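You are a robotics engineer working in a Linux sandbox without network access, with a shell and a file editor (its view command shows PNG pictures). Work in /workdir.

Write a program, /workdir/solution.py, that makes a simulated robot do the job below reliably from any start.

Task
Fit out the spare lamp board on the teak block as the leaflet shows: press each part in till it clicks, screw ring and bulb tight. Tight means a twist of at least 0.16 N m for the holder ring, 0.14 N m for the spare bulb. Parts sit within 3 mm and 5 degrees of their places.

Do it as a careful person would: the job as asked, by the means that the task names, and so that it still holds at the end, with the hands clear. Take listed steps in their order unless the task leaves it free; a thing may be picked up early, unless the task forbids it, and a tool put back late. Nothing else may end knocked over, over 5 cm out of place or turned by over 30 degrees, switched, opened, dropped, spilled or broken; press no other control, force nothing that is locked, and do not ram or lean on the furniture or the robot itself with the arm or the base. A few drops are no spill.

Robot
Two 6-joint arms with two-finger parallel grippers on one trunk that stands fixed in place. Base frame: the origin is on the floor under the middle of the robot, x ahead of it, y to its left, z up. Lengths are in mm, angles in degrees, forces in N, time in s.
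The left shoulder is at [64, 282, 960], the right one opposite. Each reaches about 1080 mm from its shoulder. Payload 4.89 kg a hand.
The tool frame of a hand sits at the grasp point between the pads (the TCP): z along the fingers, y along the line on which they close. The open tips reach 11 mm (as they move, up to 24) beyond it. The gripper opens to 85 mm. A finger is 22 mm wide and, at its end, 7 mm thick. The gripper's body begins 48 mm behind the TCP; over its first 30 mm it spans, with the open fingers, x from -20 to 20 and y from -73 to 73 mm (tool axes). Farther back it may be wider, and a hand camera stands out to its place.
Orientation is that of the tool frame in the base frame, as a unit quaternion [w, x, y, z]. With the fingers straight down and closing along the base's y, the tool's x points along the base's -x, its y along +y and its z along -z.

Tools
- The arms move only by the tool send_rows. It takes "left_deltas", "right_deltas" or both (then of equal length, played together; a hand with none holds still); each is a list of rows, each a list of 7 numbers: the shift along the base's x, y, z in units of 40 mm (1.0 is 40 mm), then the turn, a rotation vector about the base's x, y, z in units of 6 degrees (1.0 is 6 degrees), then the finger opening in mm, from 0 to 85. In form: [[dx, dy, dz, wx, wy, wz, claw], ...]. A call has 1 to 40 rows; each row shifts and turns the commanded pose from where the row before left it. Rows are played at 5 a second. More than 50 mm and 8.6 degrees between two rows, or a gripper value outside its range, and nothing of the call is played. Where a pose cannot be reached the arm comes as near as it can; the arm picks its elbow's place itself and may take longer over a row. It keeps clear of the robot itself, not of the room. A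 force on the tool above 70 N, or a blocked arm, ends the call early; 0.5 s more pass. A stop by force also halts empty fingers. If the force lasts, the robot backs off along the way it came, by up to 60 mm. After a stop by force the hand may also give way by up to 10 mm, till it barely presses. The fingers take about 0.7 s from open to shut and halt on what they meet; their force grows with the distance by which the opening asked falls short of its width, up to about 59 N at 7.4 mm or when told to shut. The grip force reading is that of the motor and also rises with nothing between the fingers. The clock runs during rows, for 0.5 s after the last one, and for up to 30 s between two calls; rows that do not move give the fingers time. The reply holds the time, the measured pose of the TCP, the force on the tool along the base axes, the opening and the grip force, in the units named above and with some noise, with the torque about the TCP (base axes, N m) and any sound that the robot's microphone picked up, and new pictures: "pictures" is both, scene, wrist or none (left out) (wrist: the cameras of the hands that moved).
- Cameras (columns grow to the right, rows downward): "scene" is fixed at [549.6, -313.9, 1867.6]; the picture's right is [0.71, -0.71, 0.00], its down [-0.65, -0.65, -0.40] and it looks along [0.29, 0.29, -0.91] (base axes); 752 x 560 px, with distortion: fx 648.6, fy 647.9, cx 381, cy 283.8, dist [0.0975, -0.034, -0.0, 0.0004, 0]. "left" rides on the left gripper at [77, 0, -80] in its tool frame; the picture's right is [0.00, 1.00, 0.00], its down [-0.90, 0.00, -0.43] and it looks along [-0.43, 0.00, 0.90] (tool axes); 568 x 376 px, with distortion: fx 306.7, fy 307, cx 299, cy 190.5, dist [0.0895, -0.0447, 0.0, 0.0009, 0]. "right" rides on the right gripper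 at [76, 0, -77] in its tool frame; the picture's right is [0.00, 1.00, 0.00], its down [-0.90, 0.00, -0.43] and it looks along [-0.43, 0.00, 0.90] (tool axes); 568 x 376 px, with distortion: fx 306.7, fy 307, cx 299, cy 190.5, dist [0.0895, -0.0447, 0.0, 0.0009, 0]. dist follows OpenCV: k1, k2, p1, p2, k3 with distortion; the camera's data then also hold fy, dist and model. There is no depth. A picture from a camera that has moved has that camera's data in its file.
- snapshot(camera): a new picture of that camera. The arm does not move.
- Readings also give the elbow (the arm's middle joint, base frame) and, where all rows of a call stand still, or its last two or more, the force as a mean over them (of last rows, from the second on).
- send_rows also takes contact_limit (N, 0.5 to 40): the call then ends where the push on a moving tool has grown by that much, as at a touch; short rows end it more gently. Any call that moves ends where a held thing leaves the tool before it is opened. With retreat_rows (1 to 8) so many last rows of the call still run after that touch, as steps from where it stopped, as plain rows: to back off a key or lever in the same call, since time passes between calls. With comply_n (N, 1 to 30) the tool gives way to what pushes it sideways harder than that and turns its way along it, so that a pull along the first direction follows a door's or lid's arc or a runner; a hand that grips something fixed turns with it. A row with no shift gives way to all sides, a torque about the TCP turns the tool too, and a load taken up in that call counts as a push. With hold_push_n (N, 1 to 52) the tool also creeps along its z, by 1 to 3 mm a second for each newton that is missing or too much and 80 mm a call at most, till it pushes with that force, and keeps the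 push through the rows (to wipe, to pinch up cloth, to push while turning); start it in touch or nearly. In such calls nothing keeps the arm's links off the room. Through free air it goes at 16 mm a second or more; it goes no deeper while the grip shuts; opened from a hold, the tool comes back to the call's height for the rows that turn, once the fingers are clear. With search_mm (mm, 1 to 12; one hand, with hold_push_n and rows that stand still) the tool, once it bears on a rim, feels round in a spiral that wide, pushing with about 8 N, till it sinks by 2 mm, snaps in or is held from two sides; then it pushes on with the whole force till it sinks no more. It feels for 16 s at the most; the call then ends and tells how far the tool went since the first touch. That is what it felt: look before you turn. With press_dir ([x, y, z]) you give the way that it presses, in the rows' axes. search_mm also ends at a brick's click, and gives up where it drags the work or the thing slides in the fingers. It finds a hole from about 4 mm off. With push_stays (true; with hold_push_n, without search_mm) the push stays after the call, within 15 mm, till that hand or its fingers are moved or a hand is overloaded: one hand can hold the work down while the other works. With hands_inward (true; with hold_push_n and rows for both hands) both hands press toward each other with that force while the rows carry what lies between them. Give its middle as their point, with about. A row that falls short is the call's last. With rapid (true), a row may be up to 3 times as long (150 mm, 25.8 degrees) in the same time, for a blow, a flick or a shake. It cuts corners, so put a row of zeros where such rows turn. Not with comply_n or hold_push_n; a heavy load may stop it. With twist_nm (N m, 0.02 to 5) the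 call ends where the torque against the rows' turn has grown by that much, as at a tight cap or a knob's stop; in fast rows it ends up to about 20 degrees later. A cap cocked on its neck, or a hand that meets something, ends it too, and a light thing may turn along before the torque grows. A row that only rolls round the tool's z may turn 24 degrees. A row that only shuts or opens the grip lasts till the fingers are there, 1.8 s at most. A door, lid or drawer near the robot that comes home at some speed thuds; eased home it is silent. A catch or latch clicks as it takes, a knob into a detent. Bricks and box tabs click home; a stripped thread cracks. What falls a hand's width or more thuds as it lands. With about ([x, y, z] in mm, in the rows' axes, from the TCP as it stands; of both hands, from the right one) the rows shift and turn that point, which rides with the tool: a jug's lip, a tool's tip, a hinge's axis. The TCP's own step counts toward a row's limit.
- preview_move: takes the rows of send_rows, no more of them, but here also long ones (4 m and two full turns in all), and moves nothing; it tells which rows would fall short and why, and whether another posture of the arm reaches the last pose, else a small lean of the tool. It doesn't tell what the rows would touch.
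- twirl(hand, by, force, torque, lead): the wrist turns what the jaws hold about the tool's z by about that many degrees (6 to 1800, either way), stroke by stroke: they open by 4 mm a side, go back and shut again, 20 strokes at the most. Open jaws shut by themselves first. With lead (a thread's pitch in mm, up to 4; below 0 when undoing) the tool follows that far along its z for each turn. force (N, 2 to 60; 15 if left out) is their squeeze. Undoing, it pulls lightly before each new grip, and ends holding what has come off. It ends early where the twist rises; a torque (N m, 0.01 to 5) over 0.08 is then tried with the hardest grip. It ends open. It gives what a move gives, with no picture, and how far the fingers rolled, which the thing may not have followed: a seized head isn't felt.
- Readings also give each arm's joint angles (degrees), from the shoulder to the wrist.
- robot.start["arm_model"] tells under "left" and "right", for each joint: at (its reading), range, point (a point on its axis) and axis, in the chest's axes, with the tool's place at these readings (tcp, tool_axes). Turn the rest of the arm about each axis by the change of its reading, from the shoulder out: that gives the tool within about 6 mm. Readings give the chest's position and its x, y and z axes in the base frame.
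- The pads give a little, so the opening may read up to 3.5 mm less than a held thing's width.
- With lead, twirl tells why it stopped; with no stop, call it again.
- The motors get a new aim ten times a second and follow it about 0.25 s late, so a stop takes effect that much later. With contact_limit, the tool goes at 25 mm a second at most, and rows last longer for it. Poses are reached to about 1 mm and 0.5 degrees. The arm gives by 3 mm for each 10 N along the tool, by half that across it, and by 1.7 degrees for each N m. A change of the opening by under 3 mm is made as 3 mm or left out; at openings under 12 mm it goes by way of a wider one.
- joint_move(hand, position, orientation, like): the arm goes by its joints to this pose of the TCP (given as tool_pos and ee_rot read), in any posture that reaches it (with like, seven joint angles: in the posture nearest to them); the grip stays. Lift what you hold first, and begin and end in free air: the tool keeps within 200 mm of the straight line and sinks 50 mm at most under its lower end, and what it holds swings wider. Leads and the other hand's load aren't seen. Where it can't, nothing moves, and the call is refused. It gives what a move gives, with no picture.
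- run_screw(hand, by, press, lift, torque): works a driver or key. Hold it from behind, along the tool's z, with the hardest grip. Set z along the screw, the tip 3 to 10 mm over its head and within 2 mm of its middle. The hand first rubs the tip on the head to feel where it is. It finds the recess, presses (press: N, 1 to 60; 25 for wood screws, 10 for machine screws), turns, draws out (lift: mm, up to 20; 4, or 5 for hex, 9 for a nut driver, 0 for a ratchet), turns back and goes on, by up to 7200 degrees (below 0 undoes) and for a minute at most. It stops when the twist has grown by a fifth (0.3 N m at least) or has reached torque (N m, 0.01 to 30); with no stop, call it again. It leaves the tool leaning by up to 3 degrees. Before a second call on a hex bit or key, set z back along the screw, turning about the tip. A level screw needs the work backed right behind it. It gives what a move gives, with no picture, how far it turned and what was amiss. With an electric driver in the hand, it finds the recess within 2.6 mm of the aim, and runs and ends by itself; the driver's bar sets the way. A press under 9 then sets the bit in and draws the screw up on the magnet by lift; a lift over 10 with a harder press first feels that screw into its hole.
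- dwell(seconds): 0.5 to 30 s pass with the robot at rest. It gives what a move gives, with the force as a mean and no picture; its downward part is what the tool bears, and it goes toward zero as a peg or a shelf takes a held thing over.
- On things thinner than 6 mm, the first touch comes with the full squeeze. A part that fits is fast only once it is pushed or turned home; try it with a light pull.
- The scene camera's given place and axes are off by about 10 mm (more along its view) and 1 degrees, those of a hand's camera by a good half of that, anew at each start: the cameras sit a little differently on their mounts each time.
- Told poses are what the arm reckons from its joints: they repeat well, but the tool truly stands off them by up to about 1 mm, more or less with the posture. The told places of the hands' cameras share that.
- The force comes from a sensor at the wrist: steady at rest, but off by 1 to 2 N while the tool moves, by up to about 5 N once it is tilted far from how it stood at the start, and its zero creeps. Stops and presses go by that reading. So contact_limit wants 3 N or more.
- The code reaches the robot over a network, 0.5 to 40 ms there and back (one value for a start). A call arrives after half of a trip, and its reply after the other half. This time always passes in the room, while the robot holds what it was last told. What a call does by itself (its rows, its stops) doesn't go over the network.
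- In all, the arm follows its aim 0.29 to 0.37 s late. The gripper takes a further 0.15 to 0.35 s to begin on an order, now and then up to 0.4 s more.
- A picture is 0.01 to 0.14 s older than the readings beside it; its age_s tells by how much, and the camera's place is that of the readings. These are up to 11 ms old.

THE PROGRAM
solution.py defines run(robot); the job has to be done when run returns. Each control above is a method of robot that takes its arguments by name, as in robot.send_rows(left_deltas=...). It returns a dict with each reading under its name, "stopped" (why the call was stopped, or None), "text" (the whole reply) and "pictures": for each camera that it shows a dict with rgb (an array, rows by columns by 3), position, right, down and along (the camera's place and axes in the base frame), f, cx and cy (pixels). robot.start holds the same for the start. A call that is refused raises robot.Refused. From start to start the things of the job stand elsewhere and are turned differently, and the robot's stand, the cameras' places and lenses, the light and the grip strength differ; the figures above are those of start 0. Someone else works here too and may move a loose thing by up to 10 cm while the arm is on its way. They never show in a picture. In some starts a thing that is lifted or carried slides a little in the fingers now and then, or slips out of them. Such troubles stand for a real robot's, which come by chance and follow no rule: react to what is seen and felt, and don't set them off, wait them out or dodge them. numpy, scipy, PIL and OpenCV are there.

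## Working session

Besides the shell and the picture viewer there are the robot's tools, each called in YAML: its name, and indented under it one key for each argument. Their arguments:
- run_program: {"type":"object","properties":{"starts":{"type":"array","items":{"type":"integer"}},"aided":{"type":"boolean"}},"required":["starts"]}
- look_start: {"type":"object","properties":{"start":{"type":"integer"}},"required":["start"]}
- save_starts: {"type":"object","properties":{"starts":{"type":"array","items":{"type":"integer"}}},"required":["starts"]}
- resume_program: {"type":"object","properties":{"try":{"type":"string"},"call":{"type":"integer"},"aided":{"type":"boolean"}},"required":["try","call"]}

Start 0 reads:
time_s: 0.0
left_tool_pos: [566.2, 299.9, 1068.6]
left_ee_rot: [0.0, 0.0, 1.0, 0.0]
left_wrist_force: [0.0, 0.0, 0.0]
left_wrist_torque: [0.0, 0.0, 0.0]
left_finger_gap: 85.1
left_gripper_force: 0.1
left_joint angles: [-1.6, 2.4, 0.0, 98.5, 100.9, 90.0, -1.6]
left_elbow: [77.9, 413.0, 1385.1]
right_tool_pos: [561.8, -232.4, 1072.6]
right_ee_rot: [0.001, 0.0, 1.0, 0.0]
right_wrist_force: [0.0, 0.0, 0.0]
right_wrist_torque: [0.0, 0.0, 0.0]
right_finger_gap: 85.1
right_gripper_force: 0.0
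right_joint angles: [6.0, 4.4, 0.0, 95.7, 100.2, 90.0, 6.0]
right_elbow: [92.2, -410.1, 1384.1]
chest position: [0.1, 0.0, 960.0]
chest axes: [[1.0, -0.0002, 0.0], [0.0002, 1.0, 0.0], [0.0, 0.0, 1.0]]
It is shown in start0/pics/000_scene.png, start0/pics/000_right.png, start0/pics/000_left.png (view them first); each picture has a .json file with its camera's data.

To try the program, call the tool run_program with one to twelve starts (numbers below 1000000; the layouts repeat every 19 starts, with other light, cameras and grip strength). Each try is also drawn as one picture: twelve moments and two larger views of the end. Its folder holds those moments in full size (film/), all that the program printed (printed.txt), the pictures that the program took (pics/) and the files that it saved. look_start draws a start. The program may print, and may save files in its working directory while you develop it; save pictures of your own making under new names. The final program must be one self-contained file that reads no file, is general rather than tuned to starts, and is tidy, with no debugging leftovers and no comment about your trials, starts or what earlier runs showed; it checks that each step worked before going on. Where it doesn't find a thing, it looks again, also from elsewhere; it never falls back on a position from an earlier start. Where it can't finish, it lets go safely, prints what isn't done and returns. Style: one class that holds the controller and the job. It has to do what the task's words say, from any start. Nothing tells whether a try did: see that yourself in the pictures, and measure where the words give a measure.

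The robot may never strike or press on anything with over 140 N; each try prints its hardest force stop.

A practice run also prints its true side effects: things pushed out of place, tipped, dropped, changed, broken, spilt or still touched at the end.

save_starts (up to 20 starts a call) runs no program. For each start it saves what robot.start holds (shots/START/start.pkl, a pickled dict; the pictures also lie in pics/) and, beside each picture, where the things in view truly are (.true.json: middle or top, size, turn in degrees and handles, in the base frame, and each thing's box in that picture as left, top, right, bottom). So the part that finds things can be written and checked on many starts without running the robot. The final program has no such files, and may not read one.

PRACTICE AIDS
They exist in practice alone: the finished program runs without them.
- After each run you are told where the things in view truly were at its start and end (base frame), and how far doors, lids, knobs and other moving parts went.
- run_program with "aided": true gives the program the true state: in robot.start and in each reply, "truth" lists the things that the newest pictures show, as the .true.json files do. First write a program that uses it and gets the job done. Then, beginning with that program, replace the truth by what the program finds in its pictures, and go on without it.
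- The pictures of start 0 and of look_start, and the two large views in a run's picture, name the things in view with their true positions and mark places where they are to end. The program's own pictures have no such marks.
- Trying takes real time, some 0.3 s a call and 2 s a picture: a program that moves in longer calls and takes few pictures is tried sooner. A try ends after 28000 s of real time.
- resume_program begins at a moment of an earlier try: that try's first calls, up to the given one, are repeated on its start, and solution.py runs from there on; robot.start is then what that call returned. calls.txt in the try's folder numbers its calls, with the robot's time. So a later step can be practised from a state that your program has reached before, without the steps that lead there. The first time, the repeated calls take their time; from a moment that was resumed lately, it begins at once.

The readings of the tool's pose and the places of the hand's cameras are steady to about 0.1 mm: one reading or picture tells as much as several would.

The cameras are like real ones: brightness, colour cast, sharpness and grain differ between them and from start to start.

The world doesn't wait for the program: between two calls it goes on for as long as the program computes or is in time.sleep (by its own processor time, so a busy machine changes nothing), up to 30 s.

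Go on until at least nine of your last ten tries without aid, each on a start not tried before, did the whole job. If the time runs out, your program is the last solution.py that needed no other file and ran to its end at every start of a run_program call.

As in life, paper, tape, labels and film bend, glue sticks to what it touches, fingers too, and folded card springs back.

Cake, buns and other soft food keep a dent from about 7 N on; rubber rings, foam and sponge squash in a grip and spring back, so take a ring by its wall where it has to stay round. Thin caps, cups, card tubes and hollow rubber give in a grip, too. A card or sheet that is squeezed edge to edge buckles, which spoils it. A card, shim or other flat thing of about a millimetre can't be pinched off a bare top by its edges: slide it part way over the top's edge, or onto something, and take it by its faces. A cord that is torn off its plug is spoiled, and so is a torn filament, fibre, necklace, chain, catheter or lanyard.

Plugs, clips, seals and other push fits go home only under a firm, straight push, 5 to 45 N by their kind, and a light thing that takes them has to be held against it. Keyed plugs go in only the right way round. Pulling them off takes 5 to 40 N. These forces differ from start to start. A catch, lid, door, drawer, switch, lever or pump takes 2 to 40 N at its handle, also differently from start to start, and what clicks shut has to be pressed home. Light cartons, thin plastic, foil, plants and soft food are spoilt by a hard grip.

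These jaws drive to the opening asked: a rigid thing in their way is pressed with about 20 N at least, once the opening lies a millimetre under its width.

```bash
cd /workdir; ls -laR . | head -50; cat start0/pics/*.json; nproc; free -g
```

```text
.:
total 16
drwxr-xr-x  4 agent agent 4096 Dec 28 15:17 .
drwxr-xr-x 22 root  root  4096 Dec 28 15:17 ..
drwxr-xr-x  2 agent agent 4096 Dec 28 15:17 pics
drwxr-xr-x  3 agent agent 4096 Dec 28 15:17 start0

./pics:
total 8
drwxr-xr-x 2 agent agent 4096 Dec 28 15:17 .
drwxr-xr-x 4 agent agent 4096 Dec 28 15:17 ..

./start0:
total 12
drwxr-xr-x 3 agent agent 4096 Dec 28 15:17 .
drwxr-xr-x 4 agent agent 4096 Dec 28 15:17 ..
drwxr-xr-x 2 agent agent 4096 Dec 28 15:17 pics

./start0/pics:
total 1200
drwxr-xr-x 2 agent agent   4096 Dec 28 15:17 .
drwxr-xr-x 3 agent agent   4096 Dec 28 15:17 ..
-rw-r--r-- 1 agent agent    267 Jan  1  1970 000_left.json
-rw-r--r-- 1 agent agent 279202 Jan  1  1970 000_left.png
-rw-r--r-- 1 agent agent    266 Jan  1  1970 000_right.json
-rw-r--r-- 1 agent agent 272105 Jan  1  1970 000_right.png
-rw-r--r-- 1 agent agent    272 Jan  1  1970 000_scene.json
-rw-r--r-- 1 agent agent 647215 Jan  1  1970 000_scene.png
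{"position": [488.8, 299.7, 1148.5], "right": [-0.0005, 1.0, 0.0008], "down": [0.9026, 0.0001, 0.4304], "along": [0.4304, 0.001, -0.9026], "f": 306.7, "cx": 299.0, "cy": 190.5, "fy": 307.0, "dist": [0.0895, -0.0447, 0.0, 0.0009, 0], "model": "radial", "age_s": 0.053}{"position": [486.1, -232.5, 1150.9], "right": [0.0, 1.0, 0.0015], "down": [0.9022, -0.0007, 0.4314], "along": [0.4314, 0.0014, -0.9022], "f": 306.7, "cx": 299.0, "cy": 190.5, "fy": 307.0, "dist": [0.0895, -0.0447, 0.0, 0.0009, 0], "model": "radial", "age_s": 0.042}{"position": [549.6, -313.9, 1867.6], "right": [0.7088, -0.7054, 0.0], "down": [-0.6452, -0.6482, -0.4045], "along": [0.2853, 0.2867, -0.9146], "f": 648.6, "cx": 381.0, "cy": 283.8, "fy": 647.9, "dist": [0.0975, -0.034, -0.0, 0.0004, 0], "model": "radial", "age_s": 0.073}2
               total        used        free      shared  buff/cache   available
Mem:               3           0           3           0           0           3
Swap:              0           0           0
```

View /workdir/start0/pics/000_scene.png

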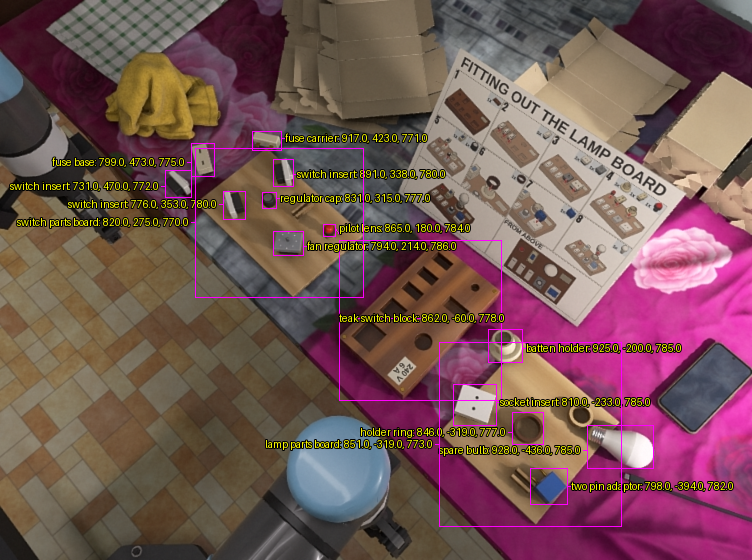

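View /workdir/start0/pics/000_right.png

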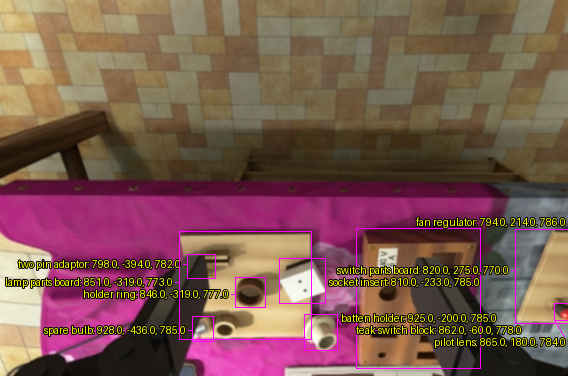

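View /workdir/start0/pics/000_left.png

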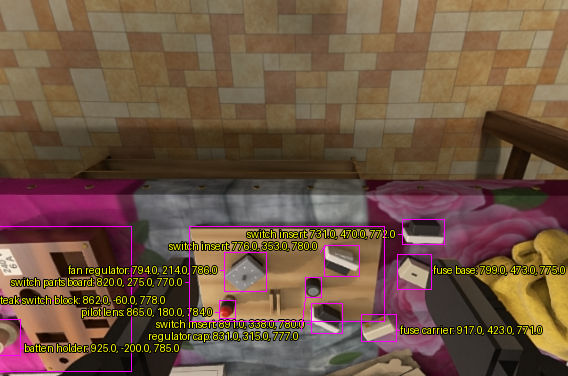

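save_starts:
  starts: [0,1,2,3,4,5,6,7,8,9,10,11,12,13,14,15,16,17,18]

```text
shots/0: start.pkl, pics/000_scene.true.json, pics/000_right.true.json, pics/000_left.true.json
shots/1: start.pkl, pics/000_scene.true.json, pics/000_right.true.json, pics/000_left.true.json
shots/2: start.pkl, pics/000_scene.true.json, pics/000_right.true.json, pics/000_left.true.json
shots/3: start.pkl, pics/000_scene.true.json, pics/000_right.true.json, pics/000_left.true.json
shots/4: start.pkl, pics/000_scene.true.json, pics/000_right.true.json, pics/000_left.true.json
shots/5: start.pkl, pics/000_scene.true.json, pics/000_right.true.json, pics/000_left.true.json
shots/6: start.pkl, pics/000_scene.true.json, pics/000_right.true.json, pics/000_left.true.json
shots/7: start.pkl, pics/000_scene.true.json, pics/000_right.true.json, pics/000_left.true.json
shots/8: start.pkl, pics/000_scene.true.json, pics/000_right.true.json, pics/000_left.true.json
shots/9: start.pkl, pics/000_scene.true.json, pics/000_right.true.json, pics/000_left.true.json
shots/10: start.pkl, pics/000_scene.true.json, pics/000_right.true.json, pics/000_left.true.json
shots/11: start.pkl, pics/000_scene.true.json, pics/000_right.true.json, pics/000_left.true.json
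shots/12: start.pkl, pics/000_scene.true.json, pics/000_right.true.json, pics/000_left.true.json
shots/13: start.pkl, pics/000_scene.true.json, pics/000_right.true.json, pics/000_left.true.json
shots/14: start.pkl, pics/000_scene.true.json, pics/000_right.true.json, pics/000_left.true.json
shots/15: start.pkl, pics/000_scene.true.json, pics/000_right.true.json, pics/000_left.true.json
shots/16: start.pkl, pics/000_scene.true.json, pics/000_right.true.json, pics/000_left.true.json
shots/17: start.pkl, pics/000_scene.true.json, pics/000_right.true.json, pics/000_left.true.json
shots/18: start.pkl, pics/000_scene.true.json, pics/000_right.true.json, pics/000_left.true.json
```

```bash
cd /workdir; ls -R . | head -60
```

```text
.:
pics
shots
start0

./pics:

./shots:
0
1
10
11
12
13
14
15
16
17
18
2
3
4
5
6
7
8
9

./shots/0:
pics
start.pkl

./shots/0/pics:
000_left.json
000_left.png
000_left.true.json
000_right.json
000_right.png
000_right.true.json
000_scene.json
000_scene.png
000_scene.true.json

./shots/1:
pics
start.pkl

./shots/1/pics:
000_left.json
000_left.png
000_left.true.json
000_right.json
000_right.png
000_right.true.json
000_scene.json
000_scene.png
000_scene.true.json

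./shots/10:
pics
```

```bash
cd /workdir; cat shots/0/pics/000_scene.true.json; echo; python3 -c "
import pickle
d=pickle.load(open('shots/0/start.pkl','rb'))
for k,v in d.items():
    if k=='pictures':
        for c,p in v.items(): print(c,{a:(b if a!='rgb' else b.shape) for a,b in p.items()})
    else: print(k,v)
"; python3 -c "import cv2,scipy,numpy,sys;print(cv2.__version__,scipy.__version__,numpy.__version__,sys.version)"; pip list 2>/dev/null; which gcc g++ cc
```

```text
{"time_s": 0.0, "things": [{"name": "teak switch block", "centre": [862.0, -60.0, 778.0], "size": [256.0, 150.0, 36.0], "yaw": -178.0, "tilt": 0, "foot_top_z": [760.0, 796.0], "box": [339, 240, 501, 400]}, {"name": "switch insert", "centre": [891.0, 338.0, 780.0], "size": [24.0, 50.0, 32.0], "yaw": 150.0, "tilt": 90, "foot_top_z": [768.0, 792.0], "box": [273, 159, 293, 186]}, {"name": "switch insert", "centre": [776.0, 353.0, 780.0], "size": [24.0, 50.0, 32.0], "yaw": -26.0, "tilt": 90, "foot_top_z": [768.0, 792.0], "box": [223, 191, 245, 219]}, {"name": "switch insert", "centre": [731.0, 470.0, 772.0], "size": [24.0, 50.0, 32.0], "yaw": 178.0, "tilt": 90, "foot_top_z": [760.0, 784.0], "box": [165, 170, 191, 197]}, {"name": "fan regulator", "centre": [794.0, 214.0, 786.0], "size": [38.0, 50.0, 37.0], "yaw": 41.0, "tilt": 0, "foot_top_z": [768.0, 805.0], "box": [273, 231, 303, 255]}, {"name": "regulator cap", "centre": [831.0, 315.0, 777.0], "size": [25.0, 25.0, 18.0], "yaw": -140.0, "tilt": 0, "foot_top_z": [768.0, 786.0], "box": [262, 192, 276, 208]}, {"name": "fuse base", "centre": [799.0, 473.0, 775.0], "size": [28.0, 58.0, 31.0], "yaw": -27.0, "tilt": 0, "foot_top_z": [760.0, 791.0], "box": [191, 143, 214, 176]}, {"name": "fuse carrier", "centre": [917.0, 423.0, 771.0], "size": [22.0, 52.0,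 29.0], "yaw": -149.0, "tilt": 90, "foot_top_z": [760.0, 782.0], "box": [252, 131, 281, 150]}, {"name": "pilot lens", "centre": [865.0, 180.0, 784.0], "size": [22.0, 22.0, 32.0], "yaw": -90.0, "tilt": 0, "foot_top_z": [768.0, 800.0], "box": [323, 224, 335, 236]}, {"name": "socket insert", "centre": [810.0, -233.0, 785.0], "size": [48.0, 56.0, 34.0], "yaw": -155.0, "tilt": 0, "foot_top_z": [768.0, 802.0], "box": [453, 384, 496, 425]}, {"name": "two pin adaptor", "centre": [798.0, -394.0, 782.0], "size": [38.0, 28.0, 45.0], "yaw": -5.0, "tilt": 90, "foot_top_z": [768.0, 796.0], "box": [530, 468, 567, 504]}, {"name": "batten holder", "centre": [925.0, -200.0, 785.0], "size": [56.0, 56.0, 44.0], "yaw": 105.0, "tilt": 20, "foot_top_z": [753.0, 817.0], "box": [488, 329, 522, 362]}, {"name": "holder ring", "centre": [846.0, -319.0, 777.0], "size": [47.0, 47.0, 18.0], "yaw": -89.0, "tilt": 0, "foot_top_z": [768.0, 786.0], "box": [512, 412, 543, 444]}, {"name": "spare bulb", "centre": [928.0, -436.0, 785.0], "size": [54.0, 54.0, 100.0], "yaw": -161.0, "tilt": 85, "foot_top_z": [749.0, 821.0], "box": [587, 425, 653, 468]}, {"name": "switch parts board", "centre": [820.0, 275.0, 770.0], "size": [280.0, 180.0, 20.0], "yaw": -90.0, "tilt": 0, "foot_top_z": [760.0, 780.0], "box": [195, 148, 363, 297]}, {"name": "lamp parts board", "centre": [851.0, -319.0, 773.0], "size": [200.0, 220.0, 26.0], "yaw": -89.0, "tilt": 0, "foot_top_z": [760.0, 786.0], "box": [439, 342, 621, 526]}]}
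stopped None
text time_s: 0.0
left_tool_pos: [566.2, 299.9, 1068.6]
left_ee_rot: [0.0, 0.0, 1.0, 0.0]
left_wrist_force: [0.0, 0.0, 0.0]
left_wrist_torque: [0.0, 0.0, 0.0]
left_finger_gap: 85.1
left_gripper_force: 0.1
left_joint angles: [-1.6, 2.4, 0.0, 98.5, 100.9, 90.0, -1.6]
left_elbow: [77.9, 413.0, 1385.1]
right_tool_pos: [561.8, -232.4, 1072.6]
right_ee_rot: [0.001, 0.0, 1.0, 0.0]
right_wrist_force: [0.0, 0.0, 0.0]
right_wrist_torque: [0.0, 0.0, 0.0]
right_finger_gap: 85.1
right_gripper_force: 0.0
right_joint angles: [6.0, 4.4, 0.0, 95.7, 100.2, 90.0, 6.0]
right_elbow: [92.2, -410.1, 1384.1]
chest position: [0.1, 0.0, 960.0]
chest axes: [[1.0, -0.0002, 0.0], [0.0002, 1.0, 0.0], [0.0, 0.0, 1.0]]
time_s 0.0
left_tool_pos [566.2, 299.9, 1068.6]
left_ee_rot [0.0, 0.0, 1.0, 0.0]
left_wrist_force [0.0, 0.0, 0.0]
left_wrist_torque [0.0, 0.0, 0.0]
left_finger_gap 85.1
left_gripper_force 0.1
left_joint angles [-1.6, 2.4, 0.0, 98.5, 100.9, 90.0, -1.6]
left_elbow [77.9, 413.0, 1385.1]
right_tool_pos [561.8, -232.4, 1072.6]
right_ee_rot [0.001, 0.0, 1.0, 0.0]
right_wrist_force [0.0, 0.0, 0.0]
right_wrist_torque [0.0, 0.0, 0.0]
right_finger_gap 85.1
right_gripper_force 0.0
right_joint angles [6.0, 4.4, 0.0, 95.7, 100.2, 90.0, 6.0]
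right_elbow [92.2, -410.1, 1384.1]
chest position [0.1, 0.0, 960.0]
chest axes [[1.0, -0.0002, 0.0], [0.0002, 1.0, 0.0], [0.0, 0.0, 1.0]]
scene {'position': array([ 549.6, -313.9, 1867.6]), 'right': array([ 0.7088, -0.7054,  0.    ]), 'down': array([-0.6452, -0.6482, -0.4045]), 'along': array([ 0.2853,  0.2867, -0.9146]), 'f': 648.6, 'cx': 381.0, 'cy': 283.8, 'fy': 647.9, 'dist': array([ 0.0975, -0.034 , -0.    ,  0.0004,  0.    ]), 'model': 'radial', 'age_s': 0.073, 'rgb': (560, 752, 3)}
right {'position': array([ 486.1, -232.5, 1150.9]), 'right': array([0.    , 1.    , 0.0015]), 'down': array([ 9.022e-01, -7.000e-04,  4.314e-01]), 'along': array([ 0.4314,  0.0014, -0.9022]), 'f': 306.7, 'cx': 299.0, 'cy': 190.5, 'fy': 307.0, 'dist': array([ 0.0895, -0.0447,  0.    ,  0.0009,  0.    ]), 'model': 'radial', 'age_s': 0.042, 'rgb': (376, 568, 3)}
left {'position': array([ 488.8,  299.7, 1148.5]), 'right': array([-5.e-04,  1.e+00,  8.e-04]), 'down': array([9.026e-01, 1.000e-04, 4.304e-01]), 'along': array([ 0.4304,  0.001 , -0.9026]), 'f': 306.7, 'cx': 299.0, 'cy': 190.5, 'fy': 307.0, 'dist': array([ 0.0895, -0.0447,  0.    ,  0.0009,  0.    ]), 'model': 'radial', 'age_s': 0.053, 'rgb': (376, 568, 3)}
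arm_model {'left': {'at': [-1.6, 2.36, 0.0, 98.51, 100.87, 89.98, -1.61], 'range': [[-170.0, 170.0], [-95.0, 112.0], [0.0, 0.0], [2.0, 164.0], [-66.0, 273.0], [-170.0, 170.0], [-175.0, 175.0]], 'point': [[60.0, 420.0, 0.0], [63.9, 282.1, 0.0], [63.9, 282.1, 0.0], [77.7, 413.5, 424.6], [462.5, 424.3, 350.8], [466.1, 297.3, 350.8], [566.0, 300.1, 250.8]], 'axis': [[0.0, 0.0, -1.0], [-0.028, 0.9996, 0.0], [0.0, 0.0, 0.0], [-0.028, 0.9996, 0.0], [0.028, -0.9996, 0.0], [0.9996, 0.028, 0.0001], [-0.0001, 0.0004, 1.0]], 'slides': [False, False, False, False, False, False, False], 'tcp': [566.1, 300.0, 108.7], 'tool_axes': [[-1.0, 0.0002, -0.0001], [0.0002, 1.0, -0.0004], [0.0001, -0.0004, -1.0]]}, 'right': {'at': [6.0, 4.41, 0.0, 95.73, 100.2, 89.99, 6.02], 'range': [[-170.0, 170.0], [-95.0, 112.0], [0.0, 0.0], [2.0, 164.0], [-66.0, 273.0], [-170.0, 170.0], [-175.0, 175.0]], 'point': [[60.0, -420.0, 0.0], [45.6, -282.8, 0.0], [45.6, -282.8, 0.0], [91.8, -409.6, 423.7], [475.5, -369.3, 354.7], [462.3, -243.0, 354.7], [561.8, -232.5, 254.8]], 'axis': [[0.0, 0.0, 1.0], [-0.1045, 0.9945, 0.0], [0.0, 0.0, 0.0], [-0.1045, 0.9945, 0.0], [0.1045, -0.9945, 0.0], [-0.9945, -0.1045, -0.0011], [0.0011, 0.0004, -1.0]], 'slides': [False, False, False, False, False, False, False], 'tcp': [562.0, -232.4, 112.8], 'tool_axes': [[-1.0, 0.0003, -0.0011], [0.0003, 1.0, 0.0004], [0.0011, 0.0004, -1.0]]}}
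4.12.0 1.16.1 2.3.5 3.13.15 (main, Aug  5 2026, 12:25:43) [GCC 15.3.0]which: no gcc in (/usr/local/sbin:/usr/local/bin:/usr/sbin:/usr/bin:/sbin:/bin)
which: no g++ in (/usr/local/sbin:/usr/local/bin:/usr/sbin:/usr/bin:/sbin:/bin)
which: no cc in (/usr/local/sbin:/usr/local/bin:/usr/sbin:/usr/bin:/sbin:/bin)
```

View /workdir/shots/0/pics/000_scene.png

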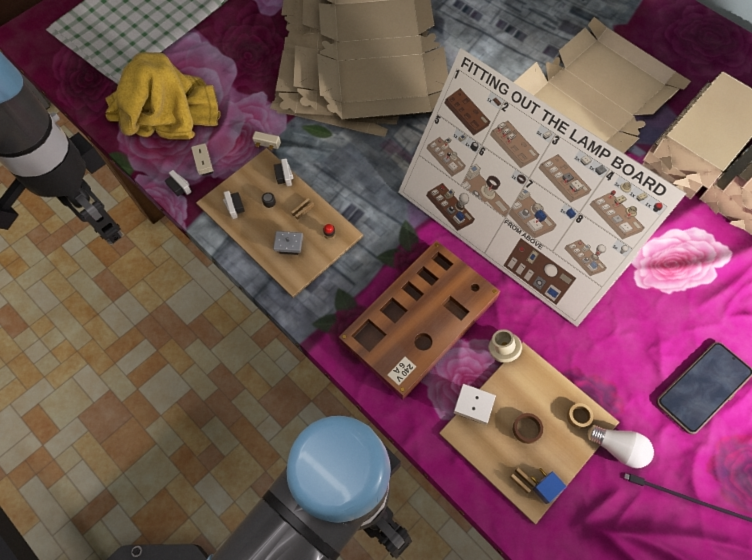

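```bash
cd /workdir; python3 -c "
import json,collections
D=collections.defaultdict(list)
for s in range(19):
    t=json.load(open(f'shots/{s}/pics/000_scene.true.json'))
    for th in t['things']:
        D[th['name']].append((s,th['centre'],th['size'],th['yaw'],th['tilt'],th['foot_top_z'],{k:v for k,v in th.items() if k not in ('name','centre','size','yaw','tilt','foot_top_z','box')}))
for n,l in D.items():
    print(n)
    for x in l: print('  ',x[0],[int(a) for a in x[1]],[int(a) for a in x[2]],int(x[3]),x[4],[int(a) for a in x[5]],x[6] or '')
"
```

```text
teak switch block
   0 [862, -60, 778] [256, 150, 36] -178 0 [760, 796] 
   1 [804, -90, 778] [256, 150, 36] 86 0 [760, 796] 
   2 [749, 3, 778] [256, 150, 36] 35 0 [760, 796] 
   3 [821, -132, 778] [256, 150, 36] -95 0 [760, 796] 
   4 [849, 6, 778] [256, 150, 36] -100 0 [760, 796] 
   5 [712, 21, 778] [256, 150, 36] -43 0 [760, 796] 
   6 [710, -102, 778] [256, 150, 36] 153 0 [760, 796] 
   7 [824, 23, 778] [256, 150, 36] 6 0 [760, 796] 
   8 [801, -64, 778] [256, 150, 36] 0 0 [760, 796] 
   9 [694, -19, 778] [256, 150, 36] -160 0 [760, 796] 
   10 [782, -19, 778] [256, 150, 36] 103 0 [760, 796] 
   11 [692, 21, 778] [256, 150, 36] -17 0 [760, 796] 
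   12 [794, -111, 778] [256, 150, 36] 18 0 [760, 796] 
   13 [793, -18, 778] [256, 150, 36] -17 0 [760, 796] 
   14 [753, -126, 778] [256, 150, 36] 0 0 [760, 796] 
   15 [828, 63, 778] [256, 150, 36] 98 0 [760, 796] 
   16 [787, -83, 778] [256, 150, 36] -90 0 [760, 796] 
   17 [702, -32, 778] [256, 150, 36] 76 0 [760, 796] 
   18 [858, -34, 778] [256, 150, 36] -97 0 [760, 796] 
switch insert
   0 [891, 338, 780] [24, 50, 32] 150 90 [768, 792] 
   0 [776, 353, 780] [24, 50, 32] -26 90 [768, 792] 
   0 [731, 470, 772] [24, 50, 32] 178 90 [760, 784] 
   1 [774, 405, 772] [24, 50, 32] 38 90 [760, 784] 
   1 [692, 354, 780] [24, 50, 32] -49 90 [768, 792] 
   1 [704, 296, 780] [24, 50, 32] 101 90 [768, 792] 
   2 [675, 391, 780] [24, 50, 32] 40 90 [768, 792] 
   2 [651, 312, 780] [24, 50, 32] 119 90 [768, 792] 
   2 [795, 328, 780] [24, 50, 32] -130 90 [768, 792] 
   3 [689, 242, 780] [24, 50, 32] 132 90 [768, 792] 
   3 [758, 367, 772] [24, 50, 32] -24 90 [760, 784] 
   3 [693, 359, 772] [24, 50, 32] -6 90 [760, 784] 
   4 [730, 480, 777] [24, 50, 32] 141 81 [758, 796] 
   4 [725, 392, 780] [24, 50, 32] -115 90 [768, 792] 
   4 [859, 511, 772] [24, 50, 32] 157 90 [760, 784] 
   5 [620, 378, 780] [24, 50, 32] 46 90 [768, 792] 
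   5 [648, 304, 780] [24, 50, 32] -125 90 [768, 792] 
   5 [734, 521, 772] [24, 50, 32] -95 90 [760, 784] 
   6 [585, 413, 772] [24, 50, 32] 108 90 [760, 784] 
   6 [752, 417, 772] [24, 50, 32] 123 90 [760, 784] 
   6 [573, 225, 778] [24, 50, 32] 142 92 [760, 796] 
   7 [731, 469, 780] [24, 50, 32] -173 90 [768, 792] 
   7 [749, 573, 772] [24, 50, 32] -96 90 [760, 784] 
   7 [689, 358, 780] [24, 50, 32] -132 90 [768, 792] 
   8 [876, 379, 777] [24, 50, 32] 46 82 [758, 797] 
   8 [725, 272, 780] [24, 50, 32] -177 90 [768, 792] 
   8 [806, 287, 780] [24, 50, 32] -124 90 [768, 792] 
   9 [647, 241, 780] [24, 50, 32] 82 90 [768, 792] 
   9 [592, 413, 780] [24, 50, 32] -31 90 [768, 792] 
   9 [701, 470, 772] [24, 50, 32] -88 90 [760, 784] 
   10 [768, 473, 772] [24, 50, 32] -126 90 [760, 784] 
   10 [684, 393, 780] [24, 50, 32] 84 90 [768, 792] 
   10 [725, 260, 784] [24, 50, 32] -90 0 [768, 800] 
   11 [636, 389, 780] [24, 50, 32] 135 90 [768, 792] 
   11 [648, 305, 780] [24, 50, 32] 86 90 [768, 792] 
   11 [607, 514, 772] [24, 50, 32] -101 90 [760, 784] 
   12 [767, 355, 778] [24, 50, 32] 74 90 [760, 795] 
   12 [808, 212, 780] [24, 50, 32] -126 90 [768, 792] 
   12 [757, 185, 780] [24, 50, 32] -171 90 [768, 792] 
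   13 [875, 369, 777] [24, 50, 32] -2 90 [760, 794] 
   13 [765, 469, 772] [24, 50, 32] 12 90 [760, 784] 
   13 [711, 241, 780] [24, 50, 32] 163 90 [768, 792] 
   14 [634, 309, 780] [24, 50, 32] 101 90 [768, 792] 
   14 [823, 421, 772] [24, 50, 32] -33 90 [760, 784] 
   14 [676, 195, 784] [24, 50, 32] -90 0 [768, 800] 
   15 [676, 511, 779] [24, 50, 32] 178 98 [759, 799] 
   15 [823, 553, 772] [24, 50, 32] 92 90 [760, 784] 
   15 [774, 344, 780] [24, 50, 32] -174 90 [768, 792] 
   16 [612, 279, 780] [24, 50, 32] 96 90 [768, 792] 
   16 [604, 417, 772] [24, 50, 32] 28 90 [760, 784] 
   16 [686, 399, 772] [24, 50, 32] -113 90 [760, 784] 
   17 [616, 263, 780] [24, 50, 32] -158 90 [768, 792] 
   17 [590, 417, 780] [24, 50, 32] -124 90 [768, 792] 
   17 [696, 469, 772] [24, 50, 32] -91 90 [760, 784] 
   18 [809, 459, 772] [24, 50, 32] -11 90 [760, 784] 
   18 [755, 460, 772] [24, 50, 32] -1 90 [760, 784] 
   18 [918, 473, 772] [24, 50, 32] 144 90 [760, 784] 
fan regulator
   0 [794, 214, 786] [38, 50, 37] 41 0 [768, 805] 
   1 [667, 142, 783] [38, 50, 37] 175 25 [758, 808] 
   2 [667, 190, 786] [38, 50, 37] -74 0 [768, 805] 
   3 [738, 115, 786] [38, 50, 37] -24 0 [768, 805] 
   4 [762, 258, 786] [38, 50, 37] -88 0 [768, 805] 
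   5 [723, 271, 786] [38, 50, 37] -75 0 [768, 805] 
   6 [580, 75, 784] [38, 50, 37] -50 17 [757, 811] 
   7 [673, 230, 783] [38, 50, 37] -100 13 [758, 807] 
   8 [688, 169, 786] [38, 50, 37] 122 0 [768, 805] 
   9 [755, 141, 786] [38, 50, 37] -128 0 [768, 805] 
   10 [740, 190, 786] [38, 50, 37] 154 0 [768, 805] 
   11 [754, 181, 786] [38, 50, 37] 107 0 [768, 805] 
   12 [689, 98, 786] [38, 50, 37] -85 0 [768, 805] 
   13 [742, 156, 786] [38, 50, 37] -58 0 [768, 805] 
   14 [648, 138, 786] [38, 50, 37] -146 0 [768, 805] 
   15 [668, 221, 783] [38, 50, 37] -28 17 [758, 808] 
   16 [600, 137, 786] [38, 50, 37] 22 0 [768, 805] 
   17 [606, 168, 786] [38, 50, 37] -15 0 [768, 805] 
   18 [776, 198, 786] [38, 50, 37] -116 0 [768, 805] 
regulator cap
   0 [831, 315, 777] [25, 25, 18] -140 0 [768, 786] 
   1 [802, 304, 777] [25, 25, 18] -104 0 [768, 786] 
   2 [644, 477, 773] [25, 25, 18] 139 22 [758, 788] 
   3 [858, 286, 777] [25, 25, 18] 122 0 [768, 786] 
   4 [680, 502, 769] [25, 25, 18] 5 0 [760, 778] 
   5 [596, 500, 769] [25, 25, 18] 82 0 [760, 778] 
   6 [637, 314, 777] [25, 25, 18] 89 0 [768, 786] 
   7 [857, 565, 769] [25, 25, 18] 11 0 [760, 778] 
   8 [718, 385, 777] [25, 25, 18] -47 0 [768, 786] 
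   9 [708, 408, 777] [25, 25, 18] 11 0 [768, 786] 
   10 [832, 458, 769] [25, 25, 18] -17 0 [760, 778] 
   11 [673, 501, 769] [25, 25, 18] -109 0 [760, 778] 
   12 [852, 332, 777] [25, 25, 18] 46 0 [768, 786] 
   13 [683, 357, 777] [25, 25, 18] 55 0 [768, 786] 
   14 [632, 396, 769] [25, 25, 18] -10 0 [760, 778] 
   15 [773, 484, 777] [25, 25, 18] -86 0 [768, 786] 
   16 [773, 419, 769] [25, 25, 18] -25 0 [760, 778] 
   17 [664, 392, 777] [25, 25, 18] -130 0 [768, 786] 
   18 [773, 340, 777] [25, 25, 18] -77 0 [768, 786] 
fuse base
   0 [799, 473, 775] [28, 58, 31] -27 0 [760, 791] 
   1 [830, 247, 783] [28, 58, 31] 86 0 [768, 799] 
   2 [796, 509, 775] [28, 58, 31] -133 0 [760, 791] 
   3 [872, 368, 775] [28, 58, 31] -153 0 [760, 791] 
   4 [815, 370, 783] [28, 58, 31] -90 0 [768, 799] 
   5 [714, 426, 783] [28, 58, 31] 13 0 [768, 799] 
   6 [787, 190, 774] [28, 58, 31] 174 90 [760, 788] 
   7 [844, 421, 783] [28, 58, 31] 27 0 [768, 799] 
   8 [801, 400, 783] [28, 58, 31] -169 0 [768, 799] 
   9 [659, 322, 783] [28, 58, 31] -5 0 [768, 799] 
   10 [811, 345, 783] [28, 58, 31] -102 0 [768, 799] 
   11 [765, 321, 783] [28, 58, 31] 83 0 [768, 799] 
   12 [690, 401, 775] [28, 58, 31] -99 0 [760, 791] 
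   13 [815, 320, 783] [28, 58, 31] -90 0 [768, 799] 
   14 [712, 406, 775] [28, 58, 31] -156 0 [760, 791] 
   15 [880, 355, 774] [28, 58, 31] -166 78 [757, 790] 
   16 [750, 262, 783] [28, 58, 31] -117 0 [768, 799] 
   17 [715, 407, 783] [28, 58, 31] -8 0 [768, 799] 
   18 [836, 315, 783] [28, 58, 31] 83 0 [768, 799] 
fuse carrier
   0 [917, 423, 771] [22, 52, 29] -149 90 [760, 782] 
   1 [881, 358, 774] [22, 52, 29] 9 180 [760, 789] 
   2 [747, 376, 779] [22, 52, 29] 109 90 [768, 790] 
   3 [815, 155, 784] [22, 52, 29] -90 0 [770, 799] 
   4 [815, 305, 784] [22, 52, 29] -90 0 [770, 799] 
   5 [744, 354, 779] [22, 52, 29] 8 90 [768, 790] 
   6 [693, 233, 779] [22, 52, 29] 137 90 [768, 790] 
   7 [667, 431, 776] [22, 52, 29] -176 74 [757, 795] 
   8 [687, 440, 771] [22, 52, 29] -76 90 [760, 782] 
   9 [596, 351, 779] [22, 52, 29] 174 90 [768, 790] 
   10 [882, 286, 771] [22, 52, 29] 4 44 [753, 789] 
   11 [738, 433, 779] [22, 52, 29] 43 90 [768, 790] 
   12 [874, 236, 772] [22, 52, 29] -1 58 [755, 789] 
   13 [698, 466, 771] [22, 52, 29] 61 90 [760, 782] 
   14 [767, 275, 779] [22, 52, 29] -101 90 [768, 790] 
   15 [732, 419, 779] [22, 52, 29] -173 90 [768, 790] 
   16 [723, 196, 784] [22, 52, 29] -87 0 [770, 799] 
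   17 [690, 279, 780] [22, 52, 29] 99 95 [768, 792] 
   18 [924, 291, 776] [22, 52, 29] 0 85 [759, 793] 
pilot lens
   0 [865, 180, 784] [22, 22, 32] -90 0 [768, 800] 
   1 [717, 88, 779] [22, 22, 32] -11 93 [765, 792] 
   2 [788, 254, 779] [22, 22, 32] -10 93 [767, 791] 
   3 [764, 24, 771] [22, 22, 32] -112 73 [752, 790] 
   4 [872, 231, 772] [22, 22, 32] 1 66 [756, 789] 
   5 [689, 196, 779] [22, 22, 32] -79 93 [767, 791] 
   6 [699, 163, 779] [22, 22, 32] -157 93 [767, 791] 
   7 [848, 278, 779] [22, 22, 32] 129 93 [767, 791] 
   8 [793, 219, 779] [22, 22, 32] 125 93 [763, 794] 
   9 [678, 141, 779] [22, 22, 32] 139 93 [767, 791] 
   10 [916, 143, 771] [22, 22, 32] -53 93 [755, 787] 
   11 [581, 215, 772] [22, 22, 32] 156 67 [753, 792] 
   12 [750, 79, 779] [22, 22, 32] 141 93 [763, 795] 
   13 [800, 156, 779] [22, 22, 32] -88 93 [767, 791] 
   14 [770, 153, 779] [22, 22, 32] 65 93 [767, 791] 
   15 [715, 305, 779] [22, 22, 32] 16 93 [767, 791] 
   16 [754, 105, 779] [22, 22, 32] -77 93 [767, 791] 
   17 [513, 232, 771] [22, 22, 32] -123 93 [755, 786] 
   18 [784, 136, 779] [22, 22, 32] 23 93 [767, 791] 
socket insert
   0 [810, -233, 785] [48, 56, 34] -155 0 [768, 802] 
   1 [732, -303, 785] [48, 56, 34] -59 0 [768, 802] 
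   2 [661, -205, 785] [48, 56, 34] -68 0 [768, 802] 
   3 [713, -304, 783] [48, 56, 34] 86 21 [758, 808] 
   4 [713, -184, 785] [48, 56, 34] -102 0 [768, 802] 
   5 [695, -239, 785] [48, 56, 34] -86 0 [768, 802] 
   6 [691, -282, 785] [48, 56, 34] -119 0 [768, 802] 
   7 [699, -223, 785] [48, 56, 34] -72 0 [768, 802] 
   8 [791, -258, 785] [48, 56, 34] -20 0 [768, 802] 
   9 [617, -321, 785] [48, 56, 34] 64 1 [768, 803] 
   10 [701, -229, 784] [48, 56, 34] -30 17 [758, 810] 
   11 [693, -364, 783] [48, 56, 34] -167 15 [758, 808] 
   12 [681, -403, 783] [48, 56, 34] 95 18 [757, 808] 
   13 [697, -309, 785] [48, 56, 34] -11 0 [768, 802] 
   14 [630, -263, 782] [48, 56, 34] 72 19 [757, 808] 
   15 [706, -215, 785] [48, 56, 34] -10 0 [768, 802] 
   16 [602, -339, 785] [48, 56, 34] -163 0 [768, 802] 
   17 [643, -237, 785] [48, 56, 34] -122 0 [768, 802] 
   18 [757, -326, 785] [48, 56, 34] 77 0 [768, 802] 
two pin adaptor
   0 [798, -394, 782] [38, 28, 45] -5 90 [768, 796] 
   1 [701, -403, 782] [38, 28, 45] 180 90 [768, 796] 
   2 [635, -353, 782] [38, 28, 45] 25 90 [768, 796] 
   3 [695, -498, 782] [38, 28, 45] 71 90 [768, 796] 
   4 [694, -340, 780] [38, 28, 45] -164 95 [760, 801] 
   5 [589, -295, 782] [38, 28, 45] -49 90 [768, 796] 
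   6 [622, -432, 782] [38, 28, 45] -130 90 [768, 796] 
   7 [733, -299, 782] [38, 28, 45] -74 90 [768, 796] 
   8 [682, -359, 782] [38, 28, 45] -72 115 [760, 804] 
   9 [582, -403, 780] [38, 28, 45] -114 103 [760, 801] 
   10 [741, -416, 782] [38, 28, 45] -8 116 [760, 805] 
   11 [673, -297, 782] [38, 28, 45] 85 90 [768, 796] 
   12 [795, -289, 782] [38, 28, 45] 115 90 [768, 796] 
   13 [725, -436, 776] [38, 28, 45] -176 62 [753, 799] 
   14 [639, -403, 782] [38, 28, 45] 77 90 [768, 796] 
   15 [720, -324, 781] [38, 28, 45] -75 95 [760, 803] 
   16 [658, -266, 781] [38, 28, 45] 143 102 [760, 803] 
   17 [615, -426, 782] [38, 28, 45] 169 90 [768, 796] 
   18 [761, -433, 782] [38, 28, 45] 179 90 [768, 796] 
batten holder
   0 [925, -200, 785] [56, 56, 44] 105 20 [753, 817] 
   1 [823, -289, 790] [56, 56, 44] -161 0 [768, 812] 
   2 [771, -191, 790] [56, 56, 44] 110 0 [768, 812] 
   3 [761, -384, 790] [56, 56, 44] 94 0 [768, 812] 
   4 [852, -202, 790] [56, 56, 44] -165 0 [768, 812] 
   5 [778, -252, 790] [56, 56, 44] 66 0 [768, 812] 
   6 [790, -348, 790] [56, 56, 44] -163 0 [768, 812] 
   7 [846, -138, 790] [56, 56, 44] -78 0 [768, 812] 
   8 [930, -260, 785] [56, 56, 44] 55 39 [744, 827] 
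   9 [795, -244, 790] [56, 56, 44] -2 0 [768, 812] 
   10 [686, -329, 785] [56, 56, 44] 84 39 [747, 823] 
   11 [765, -235, 790] [56, 56, 44] 106 0 [768, 812] 
   12 [925, -310, 786] [56, 56, 44] 50 24 [749, 822] 
   13 [874, -233, 790] [56, 56, 44] 63 0 [768, 812] 
   14 [785, -278, 790] [56, 56, 44] -118 0 [768, 812] 
   15 [887, -184, 790] [56, 56, 44] -124 0 [768, 812] 
   16 [772, -337, 790] [56, 56, 44] 48 0 [768, 812] 
   17 [738, -235, 790] [56, 56, 44] -51 0 [768, 812] 
   18 [899, -244, 790] [56, 56, 44] -90 0 [768, 812] 
holder ring
   0 [846, -319, 777] [47, 47, 18] -89 0 [768, 786] 
   1 [778, -458, 775] [47, 47, 18] 76 16 [759, 791] 
   2 [735, -334, 777] [47, 47, 18] -69 0 [768, 786] 
   3 [764, -469, 777] [47, 47, 18] 10 0 [768, 786] 
   4 [792, -352, 777] [47, 47, 18] 75 0 [768, 786] 
   5 [669, -349, 777] [47, 47, 18] -118 0 [768, 786] 
   6 [599, -347, 774] [47, 47, 18] -156 14 [758, 791] 
   7 [787, -201, 777] [47, 47, 18] -78 0 [768, 786] 
   8 [786, -410, 777] [47, 47, 18] 97 0 [768, 786] 
   9 [592, -233, 775] [47, 47, 18] 82 16 [758, 792] 
   10 [797, -213, 777] [47, 47, 18] -95 0 [768, 786] 
   11 [700, -164, 777] [47, 47, 18] 6 0 [768, 786] 
   12 [701, -294, 777] [47, 47, 18] 40 0 [768, 786] 
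   13 [782, -399, 777] [47, 47, 18] 4 0 [768, 786] 
   14 [746, -435, 777] [47, 47, 18] 123 0 [768, 786] 
   15 [799, -186, 777] [47, 47, 18] -94 0 [768, 786] 
   16 [685, -430, 777] [47, 47, 18] 77 0 [768, 786] 
   17 [667, -326, 777] [47, 47, 18] -85 0 [768, 786] 
   18 [829, -415, 777] [47, 47, 18] -83 0 [768, 786] 
spare bulb
   0 [928, -436, 785] [54, 54, 100] -161 85 [749, 821] 
   1 [875, -410, 818] [54, 54, 100] -97 0 [768, 868] 
   2 [836, -380, 788] [54, 54, 100] -174 94 [753, 824] 
   3 [837, -460, 818] [54, 54, 100] -90 0 [768, 868] 
   4 [883, -330, 818] [54, 54, 100] -93 0 [768, 868] 
   5 [758, -341, 818] [54, 54, 100] -101 0 [768, 868] 
   6 [719, -484, 783] [54, 54, 100] -93 77 [740, 826] 
   7 [790, -297, 789] [54, 54, 100] -165 71 [743, 835] 
   8 [871, -363, 818] [54, 54, 100] -90 0 [768, 868] 
   9 [655, -406, 791] [54, 54, 100] 116 77 [743, 839] 
   10 [872, -215, 791] [54, 54, 100] 114 77 [743, 840] 
   11 [580, -182, 788] [54, 54, 100] -104 92 [753, 822] 
   12 [814, -475, 789] [54, 54, 100] -28 71 [743, 835] 
   13 [790, -288, 791] [54, 54, 100] 76 77 [753, 829] 
   14 [834, -326, 791] [54, 54, 100] 86 77 [745, 837] 
   15 [805, -329, 788] [54, 54, 100] -132 91 [759, 816] 
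   16 [793, -465, 789] [54, 54, 100] -1 71 [747, 831] 
   17 [712, -439, 785] [54, 54, 100] -21 85 [744, 826] 
   18 [912, -376, 818] [54, 54, 100] -83 0 [768, 868] 
switch parts board
   0 [820, 275, 770] [280, 180, 20] -90 0 [760, 780] 
   1 [770, 225, 770] [280, 180, 20] -90 0 [760, 780] 
   2 [720, 325, 770] [280, 180, 20] -90 0 [760, 780] 
   3 [770, 175, 770] [280, 180, 20] -90 0 [760, 780] 
   4 [770, 325, 770] [280, 180, 20] -90 0 [760, 780] 
   5 [670, 325, 770] [280, 180, 20] -90 0 [760, 780] 
   6 [670, 225, 770] [280, 180, 20] -90 0 [760, 780] 
   8 [768, 278, 770] [280, 180, 20] -93 0 [760, 780] 
   9 [670, 275, 770] [280, 180, 20] -90 0 [760, 780] 
   10 [770, 275, 770] [280, 180, 20] -90 0 [760, 780] 
   11 [687, 316, 770] [280, 180, 20] -92 0 [760, 780] 
   13 [770, 275, 770] [280, 180, 20] -90 0 [760, 780] 
   14 [721, 210, 770] [280, 180, 20] -90 0 [760, 780] 
   15 [767, 374, 770] [280, 180, 20] -92 0 [760, 780] 
   16 [677, 214, 770] [280, 180, 20] -87 0 [760, 780] 
   17 [655, 282, 770] [280, 180, 20] -100 0 [760, 780] 
   18 [820, 275, 770] [280, 180, 20] -90 0 [760, 780] 
lamp parts board
   0 [851, -319, 773] [200, 220, 26] -89 0 [760, 786] 
   2 [735, -282, 773] [200, 220, 26] -85 0 [760, 786] 
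   3 [767, -412, 773] [200, 220, 26] -90 0 [760, 786] 
   4 [816, -278, 773] [200, 220, 26] -93 0 [760, 786] 
   5 [698, -281, 773] [200, 220, 26] -101 0 [760, 786] 
   6 [722, -362, 773] [200, 220, 26] -87 0 [760, 786] 
   7 [791, -200, 773] [200, 220, 26] -78 0 [760, 786] 
   8 [801, -315, 773] [200, 220, 26] -90 0 [760, 786] 
   9 [700, -320, 773] [200, 220, 26] -90 0 [760, 786] 
   10 [817, -312, 773] [200, 220, 26] -90 0 [760, 786] 
   11 [699, -253, 773] [200, 220, 26] -89 0 [760, 786] 
   12 [800, -370, 773] [200, 220, 26] -90 0 [760, 786] 
   13 [791, -313, 773] [200, 220, 26] -84 0 [760, 786] 
   14 [750, -362, 773] [200, 220, 26] -90 0 [760, 786] 
   15 [800, -220, 773] [200, 220, 26] -90 0 [760, 786] 
   16 [700, -370, 773] [200, 220, 26] -90 0 [760, 786] 
   17 [672, -326, 773] [200, 220, 26] -85 0 [760, 786] 
   18 [836, -337, 773] [200, 220, 26] -83 0 [760, 786] 
charging plug
   7 [858, -387, 763] [12, 7, 30] -154 90 [760, 767] 
   12 [858, -537, 763] [12, 7, 30] -154 90 [760, 767] 
```

```bash
cd /workdir; mkdir -p v; python3 -c "
from PIL import Image
ims=[Image.open(f'shots/{s}/pics/000_scene.png') for s in range(1,7)]
W,H=ims[0].size
m=Image.new('RGB',(W*3,H*2))
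for i,im in enumerate(ims): m.paste(im,(W*(i%3),H*(i//3)))
m.save('v/m1.png')
print([im.size for im in ims])
"
```

```text
[(752, 560), (752, 560), (752, 560), (752, 560), (752, 560), (752, 560)]
```

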